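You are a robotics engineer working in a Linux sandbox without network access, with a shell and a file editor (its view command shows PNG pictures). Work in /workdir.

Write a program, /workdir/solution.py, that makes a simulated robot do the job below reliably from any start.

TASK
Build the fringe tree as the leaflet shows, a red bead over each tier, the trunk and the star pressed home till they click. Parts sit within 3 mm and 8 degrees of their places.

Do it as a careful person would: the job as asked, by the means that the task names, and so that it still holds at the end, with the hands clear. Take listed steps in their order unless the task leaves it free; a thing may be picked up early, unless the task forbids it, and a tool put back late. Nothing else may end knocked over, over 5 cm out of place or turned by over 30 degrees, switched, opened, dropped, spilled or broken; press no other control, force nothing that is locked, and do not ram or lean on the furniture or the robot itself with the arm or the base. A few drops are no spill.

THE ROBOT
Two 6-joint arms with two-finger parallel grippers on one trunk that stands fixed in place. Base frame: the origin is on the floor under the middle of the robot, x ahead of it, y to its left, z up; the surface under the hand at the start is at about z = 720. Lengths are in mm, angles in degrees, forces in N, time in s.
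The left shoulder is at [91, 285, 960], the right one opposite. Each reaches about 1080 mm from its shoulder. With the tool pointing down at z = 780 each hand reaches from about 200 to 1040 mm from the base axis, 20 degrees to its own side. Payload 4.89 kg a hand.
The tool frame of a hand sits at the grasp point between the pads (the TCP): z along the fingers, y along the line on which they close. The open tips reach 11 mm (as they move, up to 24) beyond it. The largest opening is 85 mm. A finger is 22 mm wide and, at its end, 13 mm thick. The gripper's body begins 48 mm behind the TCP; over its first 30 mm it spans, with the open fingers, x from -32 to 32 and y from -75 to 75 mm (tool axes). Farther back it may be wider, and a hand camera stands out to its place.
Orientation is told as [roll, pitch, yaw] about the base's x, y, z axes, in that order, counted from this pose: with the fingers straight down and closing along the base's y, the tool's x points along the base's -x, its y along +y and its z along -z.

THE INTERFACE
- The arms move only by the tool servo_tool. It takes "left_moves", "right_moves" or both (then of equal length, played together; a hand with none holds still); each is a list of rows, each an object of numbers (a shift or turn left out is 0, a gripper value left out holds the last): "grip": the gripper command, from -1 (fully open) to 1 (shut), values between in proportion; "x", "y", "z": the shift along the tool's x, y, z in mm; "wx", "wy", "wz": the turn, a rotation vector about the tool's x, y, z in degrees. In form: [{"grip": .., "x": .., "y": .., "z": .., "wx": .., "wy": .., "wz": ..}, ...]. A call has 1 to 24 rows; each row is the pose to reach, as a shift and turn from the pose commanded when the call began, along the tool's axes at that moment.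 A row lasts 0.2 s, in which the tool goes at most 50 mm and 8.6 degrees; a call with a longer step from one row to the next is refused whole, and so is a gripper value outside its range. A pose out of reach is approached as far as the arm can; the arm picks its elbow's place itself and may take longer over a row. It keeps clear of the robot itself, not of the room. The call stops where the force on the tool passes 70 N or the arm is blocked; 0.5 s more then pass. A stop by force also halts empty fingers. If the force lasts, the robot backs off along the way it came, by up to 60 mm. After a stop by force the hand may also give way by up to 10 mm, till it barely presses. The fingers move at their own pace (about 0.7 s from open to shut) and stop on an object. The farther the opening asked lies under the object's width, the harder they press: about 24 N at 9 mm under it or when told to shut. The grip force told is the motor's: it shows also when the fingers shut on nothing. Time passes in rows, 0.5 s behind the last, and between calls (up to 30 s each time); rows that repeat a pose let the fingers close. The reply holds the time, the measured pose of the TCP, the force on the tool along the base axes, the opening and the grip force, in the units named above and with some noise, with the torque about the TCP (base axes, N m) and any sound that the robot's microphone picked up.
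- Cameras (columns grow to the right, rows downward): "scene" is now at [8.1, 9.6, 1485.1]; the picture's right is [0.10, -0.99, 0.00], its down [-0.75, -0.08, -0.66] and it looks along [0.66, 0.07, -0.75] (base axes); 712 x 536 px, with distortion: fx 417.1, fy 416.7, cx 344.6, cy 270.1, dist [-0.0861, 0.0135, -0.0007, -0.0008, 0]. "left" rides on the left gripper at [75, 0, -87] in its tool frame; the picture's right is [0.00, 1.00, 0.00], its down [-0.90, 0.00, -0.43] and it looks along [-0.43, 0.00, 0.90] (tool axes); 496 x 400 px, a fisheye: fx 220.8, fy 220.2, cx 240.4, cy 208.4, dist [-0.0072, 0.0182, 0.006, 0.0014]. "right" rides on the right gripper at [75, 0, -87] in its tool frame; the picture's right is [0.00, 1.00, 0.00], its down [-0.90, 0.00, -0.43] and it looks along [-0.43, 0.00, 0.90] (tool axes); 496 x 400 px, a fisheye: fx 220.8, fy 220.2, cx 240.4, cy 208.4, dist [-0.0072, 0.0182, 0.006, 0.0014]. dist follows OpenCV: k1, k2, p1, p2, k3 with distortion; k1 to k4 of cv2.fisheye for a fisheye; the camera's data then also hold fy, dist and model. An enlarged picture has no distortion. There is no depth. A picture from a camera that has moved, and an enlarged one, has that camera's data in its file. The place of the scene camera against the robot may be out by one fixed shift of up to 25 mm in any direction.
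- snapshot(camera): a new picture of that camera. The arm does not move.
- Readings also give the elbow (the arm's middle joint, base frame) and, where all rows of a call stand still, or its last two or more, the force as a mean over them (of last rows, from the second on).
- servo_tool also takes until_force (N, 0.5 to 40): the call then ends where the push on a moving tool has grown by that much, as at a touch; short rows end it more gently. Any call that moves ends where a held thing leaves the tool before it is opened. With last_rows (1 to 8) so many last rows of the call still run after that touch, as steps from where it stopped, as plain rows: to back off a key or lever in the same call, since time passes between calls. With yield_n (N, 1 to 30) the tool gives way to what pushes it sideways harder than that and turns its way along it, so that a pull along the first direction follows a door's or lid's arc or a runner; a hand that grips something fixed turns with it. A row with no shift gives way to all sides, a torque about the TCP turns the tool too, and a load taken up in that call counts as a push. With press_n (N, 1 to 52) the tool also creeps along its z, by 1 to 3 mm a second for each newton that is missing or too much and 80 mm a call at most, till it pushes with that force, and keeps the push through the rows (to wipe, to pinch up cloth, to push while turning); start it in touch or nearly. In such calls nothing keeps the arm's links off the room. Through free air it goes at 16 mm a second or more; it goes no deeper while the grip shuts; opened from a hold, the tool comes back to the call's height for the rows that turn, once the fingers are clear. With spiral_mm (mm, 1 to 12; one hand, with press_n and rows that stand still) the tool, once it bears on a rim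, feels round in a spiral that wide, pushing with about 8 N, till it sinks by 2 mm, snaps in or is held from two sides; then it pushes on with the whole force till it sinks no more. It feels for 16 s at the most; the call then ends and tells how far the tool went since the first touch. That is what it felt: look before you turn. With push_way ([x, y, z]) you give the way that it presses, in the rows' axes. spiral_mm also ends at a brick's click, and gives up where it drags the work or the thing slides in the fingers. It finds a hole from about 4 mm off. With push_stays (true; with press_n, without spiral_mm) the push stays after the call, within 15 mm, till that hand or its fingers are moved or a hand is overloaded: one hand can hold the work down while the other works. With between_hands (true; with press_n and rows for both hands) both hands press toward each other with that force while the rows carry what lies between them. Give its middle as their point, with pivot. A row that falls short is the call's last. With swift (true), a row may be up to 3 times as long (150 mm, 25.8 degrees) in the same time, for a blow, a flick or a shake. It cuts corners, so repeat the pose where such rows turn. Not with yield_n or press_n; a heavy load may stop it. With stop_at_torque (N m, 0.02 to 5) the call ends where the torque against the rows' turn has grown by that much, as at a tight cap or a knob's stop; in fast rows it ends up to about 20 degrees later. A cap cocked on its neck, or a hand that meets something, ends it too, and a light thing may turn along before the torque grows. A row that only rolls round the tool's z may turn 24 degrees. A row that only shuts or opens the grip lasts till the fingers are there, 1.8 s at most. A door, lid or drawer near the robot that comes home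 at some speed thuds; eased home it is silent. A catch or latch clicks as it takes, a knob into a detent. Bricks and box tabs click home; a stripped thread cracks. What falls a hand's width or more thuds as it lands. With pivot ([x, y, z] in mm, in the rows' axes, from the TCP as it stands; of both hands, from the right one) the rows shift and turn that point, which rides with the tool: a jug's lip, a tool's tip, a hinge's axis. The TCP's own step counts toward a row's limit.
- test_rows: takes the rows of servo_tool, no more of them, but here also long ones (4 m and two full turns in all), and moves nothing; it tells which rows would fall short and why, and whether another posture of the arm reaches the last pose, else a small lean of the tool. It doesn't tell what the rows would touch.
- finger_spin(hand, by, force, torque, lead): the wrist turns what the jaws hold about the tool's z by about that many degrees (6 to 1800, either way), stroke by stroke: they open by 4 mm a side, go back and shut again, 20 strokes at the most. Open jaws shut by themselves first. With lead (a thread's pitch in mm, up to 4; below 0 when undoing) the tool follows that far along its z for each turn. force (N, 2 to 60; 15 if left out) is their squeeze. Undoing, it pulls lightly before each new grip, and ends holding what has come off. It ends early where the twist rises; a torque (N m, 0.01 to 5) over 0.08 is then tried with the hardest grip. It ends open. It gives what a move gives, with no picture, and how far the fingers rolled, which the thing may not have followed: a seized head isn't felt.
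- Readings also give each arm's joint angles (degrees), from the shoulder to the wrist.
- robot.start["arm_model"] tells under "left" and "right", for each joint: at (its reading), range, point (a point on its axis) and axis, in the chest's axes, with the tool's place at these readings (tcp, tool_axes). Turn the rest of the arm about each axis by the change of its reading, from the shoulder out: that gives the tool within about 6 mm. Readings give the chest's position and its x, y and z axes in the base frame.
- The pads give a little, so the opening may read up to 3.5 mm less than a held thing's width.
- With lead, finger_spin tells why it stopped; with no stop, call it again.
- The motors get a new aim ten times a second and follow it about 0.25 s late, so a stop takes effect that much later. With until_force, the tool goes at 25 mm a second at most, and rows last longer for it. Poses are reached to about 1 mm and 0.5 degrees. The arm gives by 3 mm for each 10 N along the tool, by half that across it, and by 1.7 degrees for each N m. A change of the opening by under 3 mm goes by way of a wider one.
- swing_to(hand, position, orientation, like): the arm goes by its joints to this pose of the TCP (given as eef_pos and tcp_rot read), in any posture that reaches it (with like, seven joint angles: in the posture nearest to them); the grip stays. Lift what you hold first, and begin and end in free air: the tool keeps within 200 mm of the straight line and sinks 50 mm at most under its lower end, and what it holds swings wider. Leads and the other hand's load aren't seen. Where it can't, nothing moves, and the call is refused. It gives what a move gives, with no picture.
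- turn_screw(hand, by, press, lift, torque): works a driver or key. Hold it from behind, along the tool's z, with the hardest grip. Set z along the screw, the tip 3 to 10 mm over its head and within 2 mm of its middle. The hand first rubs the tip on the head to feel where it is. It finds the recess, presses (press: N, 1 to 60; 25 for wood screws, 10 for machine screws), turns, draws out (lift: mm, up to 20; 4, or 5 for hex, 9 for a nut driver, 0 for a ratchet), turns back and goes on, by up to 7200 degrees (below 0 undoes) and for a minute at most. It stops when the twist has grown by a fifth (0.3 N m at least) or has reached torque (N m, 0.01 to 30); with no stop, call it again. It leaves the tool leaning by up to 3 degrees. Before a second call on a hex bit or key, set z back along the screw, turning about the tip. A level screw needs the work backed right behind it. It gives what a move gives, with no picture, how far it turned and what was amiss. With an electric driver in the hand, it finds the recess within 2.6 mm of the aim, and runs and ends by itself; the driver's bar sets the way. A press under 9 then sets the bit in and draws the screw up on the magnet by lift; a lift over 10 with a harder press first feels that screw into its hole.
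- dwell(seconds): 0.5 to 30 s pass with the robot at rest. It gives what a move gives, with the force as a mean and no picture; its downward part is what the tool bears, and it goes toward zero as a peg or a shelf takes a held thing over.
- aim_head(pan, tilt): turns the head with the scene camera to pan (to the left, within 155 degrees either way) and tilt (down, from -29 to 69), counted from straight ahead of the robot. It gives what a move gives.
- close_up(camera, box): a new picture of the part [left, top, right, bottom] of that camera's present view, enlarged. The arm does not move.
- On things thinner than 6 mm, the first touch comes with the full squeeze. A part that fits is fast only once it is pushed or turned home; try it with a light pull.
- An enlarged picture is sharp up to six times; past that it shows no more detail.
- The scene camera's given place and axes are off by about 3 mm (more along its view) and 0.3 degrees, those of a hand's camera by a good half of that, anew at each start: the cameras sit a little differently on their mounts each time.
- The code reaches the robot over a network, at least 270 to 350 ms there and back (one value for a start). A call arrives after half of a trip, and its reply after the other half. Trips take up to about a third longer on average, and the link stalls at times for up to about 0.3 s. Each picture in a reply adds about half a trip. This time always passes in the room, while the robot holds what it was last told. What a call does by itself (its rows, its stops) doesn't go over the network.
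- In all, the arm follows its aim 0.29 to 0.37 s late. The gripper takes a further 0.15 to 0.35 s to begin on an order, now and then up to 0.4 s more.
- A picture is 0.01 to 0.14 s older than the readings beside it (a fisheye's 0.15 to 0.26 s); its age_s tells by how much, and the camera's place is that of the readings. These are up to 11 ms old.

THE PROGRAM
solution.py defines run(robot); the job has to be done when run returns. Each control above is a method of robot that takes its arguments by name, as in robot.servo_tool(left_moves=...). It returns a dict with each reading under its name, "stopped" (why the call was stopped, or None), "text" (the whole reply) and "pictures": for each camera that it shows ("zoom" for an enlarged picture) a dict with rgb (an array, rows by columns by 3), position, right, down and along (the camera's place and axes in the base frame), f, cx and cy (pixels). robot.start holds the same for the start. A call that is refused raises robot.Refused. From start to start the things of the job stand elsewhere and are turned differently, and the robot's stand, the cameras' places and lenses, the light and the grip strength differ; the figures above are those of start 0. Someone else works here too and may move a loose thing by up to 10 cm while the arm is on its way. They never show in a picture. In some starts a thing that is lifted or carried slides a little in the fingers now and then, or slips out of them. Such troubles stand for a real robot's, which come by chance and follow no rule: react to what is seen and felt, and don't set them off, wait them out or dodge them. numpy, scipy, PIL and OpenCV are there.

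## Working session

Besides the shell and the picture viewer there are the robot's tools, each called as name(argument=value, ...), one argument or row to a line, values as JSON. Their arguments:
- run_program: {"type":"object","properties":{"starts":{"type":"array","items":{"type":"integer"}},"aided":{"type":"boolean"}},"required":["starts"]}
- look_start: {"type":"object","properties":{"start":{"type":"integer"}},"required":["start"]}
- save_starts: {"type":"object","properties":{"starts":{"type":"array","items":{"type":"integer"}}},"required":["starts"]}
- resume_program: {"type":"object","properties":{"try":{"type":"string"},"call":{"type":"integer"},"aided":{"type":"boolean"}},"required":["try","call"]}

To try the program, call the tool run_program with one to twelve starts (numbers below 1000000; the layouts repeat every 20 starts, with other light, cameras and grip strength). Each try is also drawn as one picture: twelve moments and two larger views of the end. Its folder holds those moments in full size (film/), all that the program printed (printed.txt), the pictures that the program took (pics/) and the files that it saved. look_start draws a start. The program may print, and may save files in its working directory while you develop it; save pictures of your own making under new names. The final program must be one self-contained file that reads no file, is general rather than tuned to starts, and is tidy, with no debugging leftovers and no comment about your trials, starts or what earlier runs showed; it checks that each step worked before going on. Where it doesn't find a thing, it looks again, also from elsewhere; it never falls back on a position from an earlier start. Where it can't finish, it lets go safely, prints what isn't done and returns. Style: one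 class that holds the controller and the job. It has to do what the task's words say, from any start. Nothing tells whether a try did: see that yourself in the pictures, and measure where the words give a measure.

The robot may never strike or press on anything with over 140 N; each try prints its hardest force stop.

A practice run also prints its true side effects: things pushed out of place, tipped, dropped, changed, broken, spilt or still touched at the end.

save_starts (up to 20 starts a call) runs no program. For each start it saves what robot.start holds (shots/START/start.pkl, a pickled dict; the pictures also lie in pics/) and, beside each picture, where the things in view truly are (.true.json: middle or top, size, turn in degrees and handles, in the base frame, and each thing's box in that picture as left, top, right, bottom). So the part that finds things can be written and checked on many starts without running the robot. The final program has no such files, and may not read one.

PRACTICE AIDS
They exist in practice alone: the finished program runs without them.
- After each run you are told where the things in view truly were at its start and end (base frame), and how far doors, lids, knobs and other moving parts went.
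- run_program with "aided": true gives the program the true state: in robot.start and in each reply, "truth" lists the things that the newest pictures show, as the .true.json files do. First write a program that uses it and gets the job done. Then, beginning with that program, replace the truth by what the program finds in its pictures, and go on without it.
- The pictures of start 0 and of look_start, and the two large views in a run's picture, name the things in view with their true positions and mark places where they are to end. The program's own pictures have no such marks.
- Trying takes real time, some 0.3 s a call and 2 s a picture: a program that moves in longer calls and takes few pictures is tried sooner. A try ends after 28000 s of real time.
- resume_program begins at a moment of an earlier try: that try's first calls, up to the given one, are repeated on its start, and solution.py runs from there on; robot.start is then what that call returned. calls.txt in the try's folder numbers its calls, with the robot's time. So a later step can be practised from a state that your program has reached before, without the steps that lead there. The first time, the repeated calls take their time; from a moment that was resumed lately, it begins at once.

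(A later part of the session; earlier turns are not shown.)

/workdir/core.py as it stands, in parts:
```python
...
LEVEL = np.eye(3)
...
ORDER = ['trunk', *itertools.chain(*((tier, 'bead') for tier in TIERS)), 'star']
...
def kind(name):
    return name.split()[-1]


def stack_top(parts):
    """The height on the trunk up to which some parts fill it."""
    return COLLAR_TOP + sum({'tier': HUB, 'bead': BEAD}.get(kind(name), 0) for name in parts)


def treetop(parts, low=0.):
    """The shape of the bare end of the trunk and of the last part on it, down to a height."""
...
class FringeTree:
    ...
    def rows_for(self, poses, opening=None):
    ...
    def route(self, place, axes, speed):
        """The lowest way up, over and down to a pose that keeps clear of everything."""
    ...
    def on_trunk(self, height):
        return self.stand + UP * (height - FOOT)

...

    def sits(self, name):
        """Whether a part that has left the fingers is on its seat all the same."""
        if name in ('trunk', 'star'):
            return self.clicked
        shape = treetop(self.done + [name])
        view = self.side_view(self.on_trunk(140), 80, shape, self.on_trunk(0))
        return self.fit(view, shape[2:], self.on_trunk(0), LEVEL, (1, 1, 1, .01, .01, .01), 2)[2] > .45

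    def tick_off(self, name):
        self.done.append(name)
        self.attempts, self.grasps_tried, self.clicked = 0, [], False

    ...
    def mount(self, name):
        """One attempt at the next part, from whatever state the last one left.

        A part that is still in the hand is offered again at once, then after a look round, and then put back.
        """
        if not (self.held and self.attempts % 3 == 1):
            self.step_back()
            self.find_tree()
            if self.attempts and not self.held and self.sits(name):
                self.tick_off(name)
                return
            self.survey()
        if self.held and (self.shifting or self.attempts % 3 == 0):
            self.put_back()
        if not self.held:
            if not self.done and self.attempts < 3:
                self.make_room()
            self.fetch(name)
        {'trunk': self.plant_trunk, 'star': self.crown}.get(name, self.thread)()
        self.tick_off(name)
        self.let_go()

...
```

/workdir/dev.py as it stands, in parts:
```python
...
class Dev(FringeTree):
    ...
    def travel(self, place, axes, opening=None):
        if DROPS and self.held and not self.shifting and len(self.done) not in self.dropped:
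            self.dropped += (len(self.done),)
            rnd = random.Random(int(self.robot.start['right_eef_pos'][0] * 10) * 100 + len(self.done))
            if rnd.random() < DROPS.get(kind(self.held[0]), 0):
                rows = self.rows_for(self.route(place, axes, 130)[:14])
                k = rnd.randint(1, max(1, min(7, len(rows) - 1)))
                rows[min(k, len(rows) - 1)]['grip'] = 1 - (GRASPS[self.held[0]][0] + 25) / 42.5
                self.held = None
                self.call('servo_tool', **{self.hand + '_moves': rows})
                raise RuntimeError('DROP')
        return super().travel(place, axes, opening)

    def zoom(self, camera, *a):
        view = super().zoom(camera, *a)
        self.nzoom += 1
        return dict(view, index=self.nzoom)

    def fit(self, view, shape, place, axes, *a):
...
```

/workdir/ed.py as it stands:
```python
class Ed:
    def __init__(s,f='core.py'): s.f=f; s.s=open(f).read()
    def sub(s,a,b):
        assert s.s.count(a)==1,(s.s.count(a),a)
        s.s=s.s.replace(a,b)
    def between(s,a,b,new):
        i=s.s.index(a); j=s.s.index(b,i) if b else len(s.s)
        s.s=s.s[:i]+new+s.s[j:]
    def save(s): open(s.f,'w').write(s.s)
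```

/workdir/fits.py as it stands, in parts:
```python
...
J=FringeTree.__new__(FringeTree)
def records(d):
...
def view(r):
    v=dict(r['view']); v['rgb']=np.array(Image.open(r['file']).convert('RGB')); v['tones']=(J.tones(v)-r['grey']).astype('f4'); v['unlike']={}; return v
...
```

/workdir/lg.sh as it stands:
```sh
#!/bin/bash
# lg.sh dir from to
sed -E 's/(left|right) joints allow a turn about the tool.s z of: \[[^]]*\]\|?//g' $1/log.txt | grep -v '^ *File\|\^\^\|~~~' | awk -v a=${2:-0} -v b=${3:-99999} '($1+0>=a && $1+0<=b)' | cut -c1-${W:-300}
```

View /workdir/runs/018_start22/film.png

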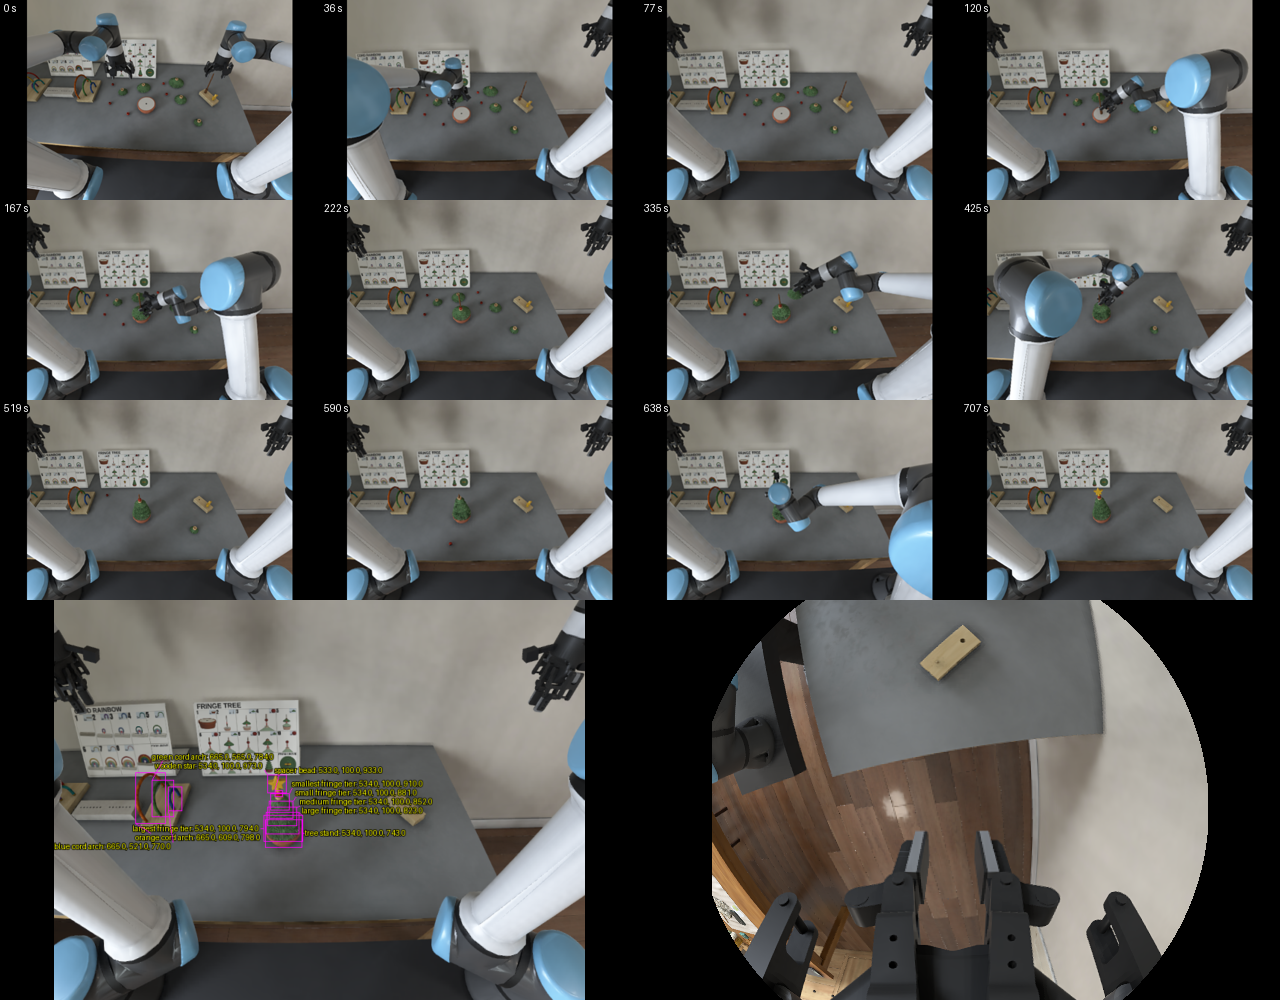

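```bash
cd /workdir && W=190 ./lg.sh runs/018_start22 184 204 | grep -v "plan_pick"; echo ......; W=190 ./lg.sh runs/018_start22 283 324 | grep -v "plan_pick"
```

```text
 184  358.3   FIT 108 find_tree trunk [535.3, 102.3, 743.0] moved [0.8, 1.0, -0.0] turn [0.0, 0.0, 0.0] share 0.80 ERR [1.3, 1.3, 1.0] tilt 0/0
 184  358.3   survey
 185  358.3   things smallest(428, -249) small(668, 301) bead(550, 373) bead(742, 401) bead(773, -14) star(607, -379) stand [534.5, 101.3, 767.0]
 185  358.3   ->  bead [773.8, -14.7, 721.0] right az 80 gap 31
 185  358.3   pick right
 186  364.9      servo r 18  [767.0, -49.3, 858.5] F [0.0, 0.0, -0.3] w 39.0 0.0 
 187  364.9    FIT 109 locate bead [769.9, -16.4, 721.0] moved [-2.3, 3.6, -0.0] turn [0.0, 0.0, -0.0] share 0.93 ERR [0.9, -0.3, 1.5] tilt 0/0
 188  367.4      servo r 5  [767.5, -27.7, 767.5] F [-0.5, -0.1, 0.2] w 39.0 0.1 
 189  367.4    FIT 110 locate bead [769.8, -15.7, 721.0] moved [0.6, 0.1, -0.0] turn [0.0, -0.0, 0.0] share 0.94 ERR [0.8, 0.3, 1.5] tilt 0/0
 190  370.3      servo r 7 {'until_force': 5} [768.3, -27.6, 746.4] F [-0.2, -0.3, 0.3] w 39.0 0.0 
 191  372.0      servo r 1  [768.3, -27.6, 746.4] F [0.1, -0.6, 1.0] w 19.3 20.9 
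 191  372.0   held [-11.8, 0.0, 25.5] tilt 0.0
 192  374.6     servo r 17  [699.4, -4.9, 848.3] F [-0.7, -0.7, -0.3] w 0.2 17.7 stopped in row 8 (right hand): the held thing left the tool; the commanded pose is now the measured one
 192  374.6   !! mount bead RuntimeError('the bead slipped out of the fingers')
 192  374.6  mount bead
 193  376.1     servo r 1  [699.4, -4.7, 848.5] F [0.4, -0.1, 0.5] w 24.7 0.1 
 194  381.0     servo r 19  [598.5, -568.3, 1198.5] F [-0.4, -0.2, 1.2] w 24.7 0.1 
 195  381.0   FIT 111 find_tree trunk [535.3, 102.4, 743.0] moved [0.8, 1.0, -0.0] turn [0.0, -0.0, 0.0] share 0.77 ERR [1.3, 1.4, 1.0] tilt 0/0
 195  381.0   sits bead
 196  381.0    FIT 112 side_view trunk [535.3, 102.3, 743.0] moved [0.8, 0.9, 0.0] turn [-0.0, -0.0, -0.0] share 0.47 ERR [1.3, 1.3, 1.0] tilt 0/0
 196  381.0    FIT 113 sits trunk [534.5, 101.3, 743.0] moved [0.0, 0.0, 0.0] turn [0.0, 0.0, 0.0] share 0.00 ERR [0.5, 0.3, 1.0] tilt 0/0
 196  381.0   -> False load None
 196  381.0   survey
 198  381.0    REC bead scene [754.0, -47.0] -> fallen bead 0.1s 1.00 #119 fallen bead ERR [1.9, 1.5, 4.1] tilt 90/180; 0.74 #114 bead 
 198  381.0   things smallest(428, -249) small(668, 301) bead(550, 373) bead(742, 401) star(607, -379) bead(766, -48) stand [534.5, 101.3, 767.0]
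 198  381.0   ->  bead [550.7, 373.0, 721.0] left az 120 gap 32
 198  381.0   pick left
 199  387.9      servo l 13  [551.9, 342.2, 1006.6] F [-0.1, -0.2, -0.4] w 38.4 0.0 
 200  391.2      servo l 12  [569.3, 340.3, 855.7] F [0.2, 1.1, 0.4] w 38.4 0.0 
 201  391.2    FIT 120 locate bead [552.8, 370.4, 721.0] moved [-3.3, -0.5, -0.0] turn [-0.0, 0.0, 0.0] share 0.77 ERR [-0.2, -0.6, 1.5] tilt 0/0
 201  391.2    REC bead left [553.0, 370.0] -> bead 0.5s 0.77 #121 bead ERR [-0.2, -0.6, 1.5] tilt 0/0; 0.62 #123 fallen bead 
 202  394.2      servo l 5  [559.7, 360.8, 767.8] F [0.0, -0.2, -0.1] w 38.4 0.0 
 203  394.2    FIT 127 locate bead [552.5, 370.9, 721.0] moved [0.6, 0.0, -0.0] turn [-0.0, -0.0, 0.0] share 0.83 ERR [-0.5, -0.1, 1.5] tilt 0/0
 204  397.1      servo l 7 {'until_force': 5} [557.7, 361.8, 746.8] F [0.9, 0.1, 0.5] w 38.4 0.0 
......
 283  556.6   things bead(742, 401) star(607, -379) stand [534.6, 100.3, 767.0]
 283  556.6   ->  bead [742.3, 401.3, 721.0] left az 50 gap 31
 283  556.6   pick left
 284  563.5      servo l 19  [529.7, 440.6, 1102.5] F [-1.1, -0.6, 0.2] w 38.2 0.0 
 285  568.2      servo l 19  [718.5, 372.5, 855.7] F [0.5, 0.3, -0.9] w 38.2 0.1 
 286  568.2    FIT 146 locate bead [742.4, 396.5, 721.0] moved [-3.6, -3.2, -0.0] turn [-0.0, 0.0, 0.0] share 0.96 ERR [-0.6, -0.5, 1.5] tilt 0/0
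 287  570.8      servo l 5  [735.3, 389.2, 767.8] F [0.0, 0.6, 0.2] w 38.2 0.0 
 288  570.8    FIT 147 locate bead [742.4, 396.7, 721.0] moved [0.1, 0.2, -0.0] turn [-0.0, -0.0, 0.0] share 0.80 ERR [-0.6, -0.3, 1.5] tilt 0/0
 289  573.7      servo l 7 {'until_force': 5} [735.7, 387.9, 746.0] F [0.6, 0.3, -0.1] w 38.2 0.0 
 290  575.2      servo l 1  [735.6, 388.0, 746.0] F [1.3, 0.6, -0.1] w 19.2 20.9 
 290  575.2   held [-12.1, -0.0, 24.6] tilt 0.0
 291  579.8     servo l 15  [635.6, 178.8, 968.9] F [-0.9, 0.6, -0.6] w 0.1 15.5 heard: thud|stopped in row 15 (left hand): the held thing left the tool; the commanded pose is now the measur
 291  579.8   !! mount bead RuntimeError('the bead slipped out of the fingers')
 291  579.8  mount bead
 292  581.5     servo l 1  [635.7, 178.8, 968.9] F [0.3, -0.1, 0.7] w 24.9 0.1 
 293  586.0     servo l 17  [530.9, 328.3, 1092.3] F [-1.0, -0.1, 0.1] w 24.9 0.0 
 294  590.3     servo l 17  [597.9, 570.8, 1198.8] F [-0.7, -0.2, 0.9] w 24.9 0.0 
 295  590.3   FIT 148 find_tree trunk [536.1, 101.1, 743.0] moved [1.5, 0.9, -0.0] turn [-0.0, -0.0, -0.0] share 0.73 ERR [2.1, 1.1, 1.0] tilt 0/0
 295  590.3   sits bead
 296  590.3    FIT 149 side_view trunk [535.5, 101.5, 743.0] moved [0.9, 1.2, 0.0] turn [-0.0, 0.0, -0.0] share 0.36 ERR [1.5, 1.5, 1.0] tilt 0/0
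 296  590.3    FIT 150 sits trunk [534.6, 100.3, 743.0] moved [0.0, 0.0, 0.0] turn [0.0, 0.0, 0.0] share 0.00 ERR [0.6, 0.3, 1.0] tilt 0/0
 296  590.3   -> False load None
 296  590.3   survey
 298  590.3    REC bead scene [326.0, 156.0] -> fallen bead 0.2s 1.00 #155 fallen bead ERR [-1.8, -1.6, 1.1] tilt 90/90; 0.58 #151 bead 
 298  590.3   things star(607, -379) bead(332, 157) stand [534.6, 100.3, 767.0]
 298  590.3   ->  bead [332.2, 157.4, 721.1] left az -140 gap 30
 298  590.3   pick left
 299  597.8      servo l 17  [364.4, 181.7, 852.8] F [-0.2, -0.1, 0.2] w 38.9 0.1 
 300  597.8    FIT 157 locate bead [334.0, 159.0, 721.1] moved [-2.4, -0.0, 0.0] turn [0.0, -0.0, 0.0] share 0.42 ERR [0.0, 0.0, -1.4] tilt 0/90
 300  597.8    REC bead left [334.0, 159.0] -> fallen bead 0.4s 0.99 #163 fallen bead ERR [0.2, 0.4, 1.1] tilt 90/90; 0.41 #158 bead 
 300  597.8   !! mount bead RuntimeError('the bead lies on its side')
 300  597.8  mount bead
 301  603.3     servo l 17  [600.6, 568.6, 1204.6] F [-0.1, -0.4, -0.8] w 38.9 0.1 
 302  603.3   FIT 164 find_tree trunk [536.1, 101.0, 743.0] moved [1.5, 0.8, -0.0] turn [-0.0, -0.0, -0.0] share 0.68 ERR [2.1, 1.0, 1.0] tilt 0/0
 302  603.3   sits bead
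 303  603.3    FIT 165 side_view trunk [535.6, 101.5, 743.0] moved [1.0, 1.2, 0.0] turn [-0.0, 0.0, -0.0] share 0.36 ERR [1.6, 1.5, 1.0] tilt 0/0
 303  603.3    FIT 166 sits trunk [534.6, 100.3, 743.0] moved [0.0, 0.0, 0.0] turn [0.0, 0.0, 0.0] share 0.00 ERR [0.6, 0.3, 1.0] tilt 0/0
 303  603.3   -> False load None
 303  603.3   survey
 304  603.3   things star(607, -379) fallen bead(341, 160) stand [534.6, 100.3, 767.0]
 304  603.3   ->  fallen bead [326.9, 158.1, 731.1] right az 10 gap 5
 304  603.3   pick right
 305  611.2      servo r 22  [711.5, -67.0, 1082.0] F [-0.4, 0.4, 0.3] w 38.7 0.0 
 306  616.5      servo r 22  [343.7, 161.6, 857.5] F [-0.1, -0.3, 0.3] w 38.7 0.0 
 307  616.5    FIT 167 locate fallen bead [328.4, 158.8, 731.1] moved [0.0, 0.4, 1.7] turn [2.9, 0.0, 0.0] share 0.74 ERR [1.9, 0.7, 1.1] tilt 90/90
 308  619.0      servo r 5  [345.1, 162.6, 771.8] F [0.6, 0.7, 0.0] w 38.7 0.1 
 309  619.0    FIT 168 locate fallen bead [328.6, 158.3, 731.0] moved [0.1, -0.5, 0.2] turn [-2.3, 0.0, -0.0] share 0.67 ERR [2.0, 0.5, 1.0] tilt 90/90
 310  622.3      servo r 8 {'until_force': 5} [345.1, 159.4, 745.5] F [0.0, 0.4, 0.2] w 38.7 0.1 
 311  623.6      servo r 2  [345.1, 160.3, 747.7] F [0.1, -0.3, 0.2] w 38.7 0.1 
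 312  625.1      servo r 1  [345.1, 160.4, 747.7] F [0.5, -0.6, 0.6] w 19.5 21.4 
 312  625.1   held [-1.9, 0.0, 23.4] tilt 90.1
 313  630.1     servo r 19  [444.3, 85.0, 989.8] F [0.3, 0.6, -0.2] w 19.5 21.3 
 314  630.1   inspect
 314  630.1    FIT 169 inspect fallen bead [463.5, 88.6, 971.7] moved [2.8, 0.2, -1.6] turn [-0.6, -5.0, 0.0] share 0.93 ERR [1.8, 0.5, 0.1] tilt 5/0
 314  630.1   held [-1.4, -0.2, 26.6] tilt 5.0
 315  630.1   FIT 170 find_tip trunk [534.9, 100.2, 743.0] moved [0.3, -0.1, 0.0] turn [-0.0, -0.0, 0.0] share 0.64 ERR [0.9, 0.2, 1.0] tilt 0/0
 316  633.6     servo r 7  [517.6, 95.0, 978.8] F [-0.6, -1.1, -1.2] w 19.5 20.5 
 317  634.9     servo r 2  [517.7, 96.2, 979.2] F [-0.2, 0.7, -0.7] w 19.5 20.5 
 318  636.3     servo r 2  [518.0, 97.1, 978.0] F [0.2, 0.1, -0.4] w 19.5 20.9 
 319  637.6     servo r 2  [517.7, 96.1, 979.2] F [-0.2, -0.5, -1.3] w 19.5 20.5 
 319  637.6   lower 12 4
 320  639.7      servo r 6 {'until_force': 4} [517.8, 98.1, 966.9] F [0.0, 0.1, 0.1] w 19.5 21.2 
 320  639.7   -> -0.43 load [535.3, 101.4, 947.1]
 320  639.7   lower 8 6
 321  642.0      servo r 7 {'until_force': 6} [516.7, 96.5, 957.9] F [1.6, 2.3, 1.0] w 19.5 20.5 
 321  642.0   -> -0.4 load [534.2, 99.8, 938.1]
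 321  642.0   lower 25 8
 322  643.3      servo r 2 {'until_force': 8} [517.6, 96.4, 958.9] F [-0.4, 1.7, -0.6] w 19.5 21.1 
 322  643.3   -> 0.1 load [535.1, 100.0, 939.1]
 322  643.3   lower 7 4
 323  646.6      servo r 14 {'until_force': 4} [517.9, 97.3, 947.3] F [-0.5, 0.1, 0.5] w 19.5 20.8 TOUCH 12
 323  646.6   -> 5.53 load [535.4, 100.7, 927.6]
 323  646.6   let_go
 324  648.1      servo r 1  [517.9, 97.3, 947.4] F [1.1, 0.2, 0.2] w 36.9 0.0 
```

```bash
cd /workdir && cat fits.py an.py | head -70
```

```text
import pickle,glob,cv2,sys,numpy as np
from PIL import Image
from core import *
J=FringeTree.__new__(FringeTree)
def records(d):
    out=[]; zs=sorted(glob.glob(d+'/pics/*_zoom.png'))
    try: f=open(d+'/fits.pkl','rb')
    except FileNotFoundError: return out
    while True:
        try: r=pickle.load(f)
        except EOFError: break
        r['dir']=d; r['file']=zs[r['view']['index']] if r['view']['index']<len(zs) else None; out.append(r)
    return out
def view(r):
    v=dict(r['view']); v['rgb']=np.array(Image.open(r['file']).convert('RGB')); v['tones']=(J.tones(v)-r['grey']).astype('f4'); v['unlike']={}; return v
def draw(r,out=None,w=400):
    v=view(r); p,ax,share=out or r['out']; a=r['args']; span=a[4] if len(a)>4 else (-999,999)
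    im=v['rgb'].copy(); pts=J.outline(v,r.get('shape') or SHAPES[r['name']],p,ax,span)[0]
    for u in (J.project(v,p+pts@ax.T) if len(pts) else []): cv2.circle(im,tuple(int(round(x*4)) for x in u),3,(0,255,255),-1,cv2.LINE_AA,2)
    im=cv2.resize(im,(w,w*im.shape[0]//im.shape[1]),interpolation=cv2.INTER_AREA)
    cv2.putText(im,'%s #%d %s %.2f'%(r['dir'].split('/')[-1].replace('start',''),r['n'],r['name'],share),(4,14),0,.45,(255,0,255),1,cv2.LINE_AA)
    o=np.zeros((w,w,3),'u1'); o[:im.shape[0]]=im[:w]; return o
def sheet(ims,cols=4,out='/tmp/a.png'):
    ims=list(ims); ims+= [ims[0]*0]*(-len(ims)%cols)
    Image.fromarray(np.vstack([np.hstack(ims[i:i+cols]) for i in range(0,len(ims),cols)])).save(out)
if __name__=='__main__':
    ims=[]
    for a in sys.argv[1:]:
        d,ns=a.split(':'); R={r['n']:r for r in records('runs/'+d.replace('_','_start'))}
        ims+=[draw(R[int(n)]) for n in ns.split(',')]
    sheet(ims,min(4,len(ims)))
import json,numpy as np,cv2
from PIL import Image
def load(p):
    c=json.load(open(p+'.json')); c={k:(np.array(v,float) if isinstance(v,list) else v) for k,v in c.items()}
    c['rgb']=np.array(Image.open(p+'.png').convert('RGB')); return c
def ray(c,u,v):
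    return c['along']+c['right']*(u-c['cx'])/c['f']+c['down']*(v-c['cy'])/c['f']
def onplane(c,u,v,n,d):
    r=ray(c,u,v); n=np.array(n,float); return c['position']+r*(d-n@c['position'])/(n@r)
def rect(c,o,ex,ey,half,res):
    """resample the picture on the plane through o, with grid ticks"""
    o,ex,ey=map(lambda a:np.array(a,float),(o,ex,ey))
    a=np.arange(-half[0],half[0],res); b=np.arange(half[1],-half[1],-res)
    P=o+a[None,:,None]*ex+b[:,None,None]*ey-c['position']
    z=P@c['along']; u=c['cx']+c['f']*(P@c['right'])/z; v=c['cy']+c['f']*(P@c['down'])/z
    im=cv2.remap(c['rgb'],u.astype('f4'),v.astype('f4'),cv2.INTER_CUBIC)
    return im
def grid(im,half,res,step,off=(0,0)):
    im=im.copy()
    for k in np.arange(-400,400,step):
        x=int(round((k+half[0])/res)); y=int(round((half[1]-k)/res))
        if 0<=x<im.shape[1]:
            im[::4,x]=(0,255,255); cv2.putText(im,'%g'%(k+off[0]),(x+1,10),0,.35,(255,0,255),1)
        if 0<=y<im.shape[0]:
            im[y,::4]=(0,255,255); cv2.putText(im,'%g'%(k+off[1]),(0,y-1),0,.35,(255,0,255),1)
    return im
```

```bash
cd /workdir && cat > t_sits.py <<'EOF'
from fits import *
import collections
P=collections.defaultdict(list);N=collections.defaultdict(list)
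def stage(shape):
    for k in range(1,13):
        s=treetop(ORDER[:k])
        if len(shape)==len(s)+1 and all(a[0].shape==b[0].shape and np.allclose(a[0],b[0]) for a,b in zip(s,shape)): return k
for d in sorted(glob.glob('runs/01[68]_start*')):
    for r in records(d):
        if r['caller']!='find_tree' or not r['file']: continue
        k=stage(r['shape'])
        if not k: continue
        v=view(r); foot=r['args'][0]
        def f(parts): return J.fit(v,treetop(parts)[2:],foot,LEVEL,(3,3,1,.01,.01,.01),4)[2]
        if k>=2: P[kind(ORDER[k-1])].append((round(f(ORDER[:k]),2),d[5:],r['n'],k))
        if k<=10: N[kind(ORDER[k])].append((round(f(ORDER[:k+1]),2),d[5:],r['n'],k))
for k in P: print('pos',k,len(P[k]),sorted(P[k])[:6],np.median([x[0] for x in P[k]]))
for k in N: print('neg',k,len(N[k]),sorted(N[k])[::-1][:5])
EOF
python t_sits.py
```

```text
pos tier 130 [(0.84, '016_start32', 139, 10), (0.85, '016_start23', 96, 6), (0.86, '016_start22', 172, 10), (0.86, '016_start32', 143, 10), (0.86, '016_start38', 117, 8), (0.86, '018_start12', 126, 10)] 0.9
pos bead 116 [(0.67, '016_start38', 102, 5), (0.75, '018_start28', 107, 5), (0.75, '018_start32', 91, 3), (0.76, '016_start39', 113, 7), (0.78, '016_start23', 91, 5), (0.78, '016_start32', 87, 3)] 0.84
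neg tier 117 [(0.28, '018_start28', 81, 1), (0.25, '016_start38', 81, 1), (0.25, '016_start32', 71, 1), (0.25, '016_start24', 71, 1), (0.24, '016_start39', 71, 1)]
neg bead 130 [(0.0, '018_start35', 139, 10), (0.0, '018_start35', 129, 8), (0.0, '018_start35', 113, 6), (0.0, '018_start35', 97, 4), (0.0, '018_start35', 81, 2)]
```

```bash
cd /workdir && cat > e1.py <<'EOF'
from ed import Ed
e=Ed()
e.between('''    def sits(self, name):''','''    def tick_off(self, name):''','''    def sits(self, parts):
        """Whether the last of some parts is on its seat: the trunk and the star by their click, the rest by sight."""
        if parts[-1] in ('trunk', 'star'):
            return self.clicked
        view = self.zoom('scene', self.on_trunk(stack_top(parts)), 100)
        return self.fit(view, treetop(parts)[2:], self.on_trunk(0), LEVEL, (3, 3, 1, .01, .01, .01), 5)[2] > .42

''')
e.sub('''            if self.attempts and not self.held and self.sits(name):
                self.tick_off(name)
                return
''','''            if not self.attempts and len(self.done) > 1 and not self.sits(self.done):
                raise RuntimeError('the %s is not seen on its seat' % self.done.pop())
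            if self.attempts and not self.held and self.sits(self.done + [name]):
                self.tick_off(name)
                return
''')
e.save()
e=Ed('dev.py')
e.sub('''                rows = self.rows_for(self.route(place, axes, 130)[:14])
                k = rnd.randint(1, max(1, min(7, len(rows) - 1)))
''','''                rows = self.rows_for(self.route(place, axes, 130)[:22])
                k = rnd.randint(1, max(1, len(rows) - 3))
''')
e.save()
EOF
python e1.py; (cat core.py dev.py; echo "DROPS = {'trunk': .7, 'star': .8, 'tier': .3, 'bead': .4}") > solution.py
```

```text
(no output)
```

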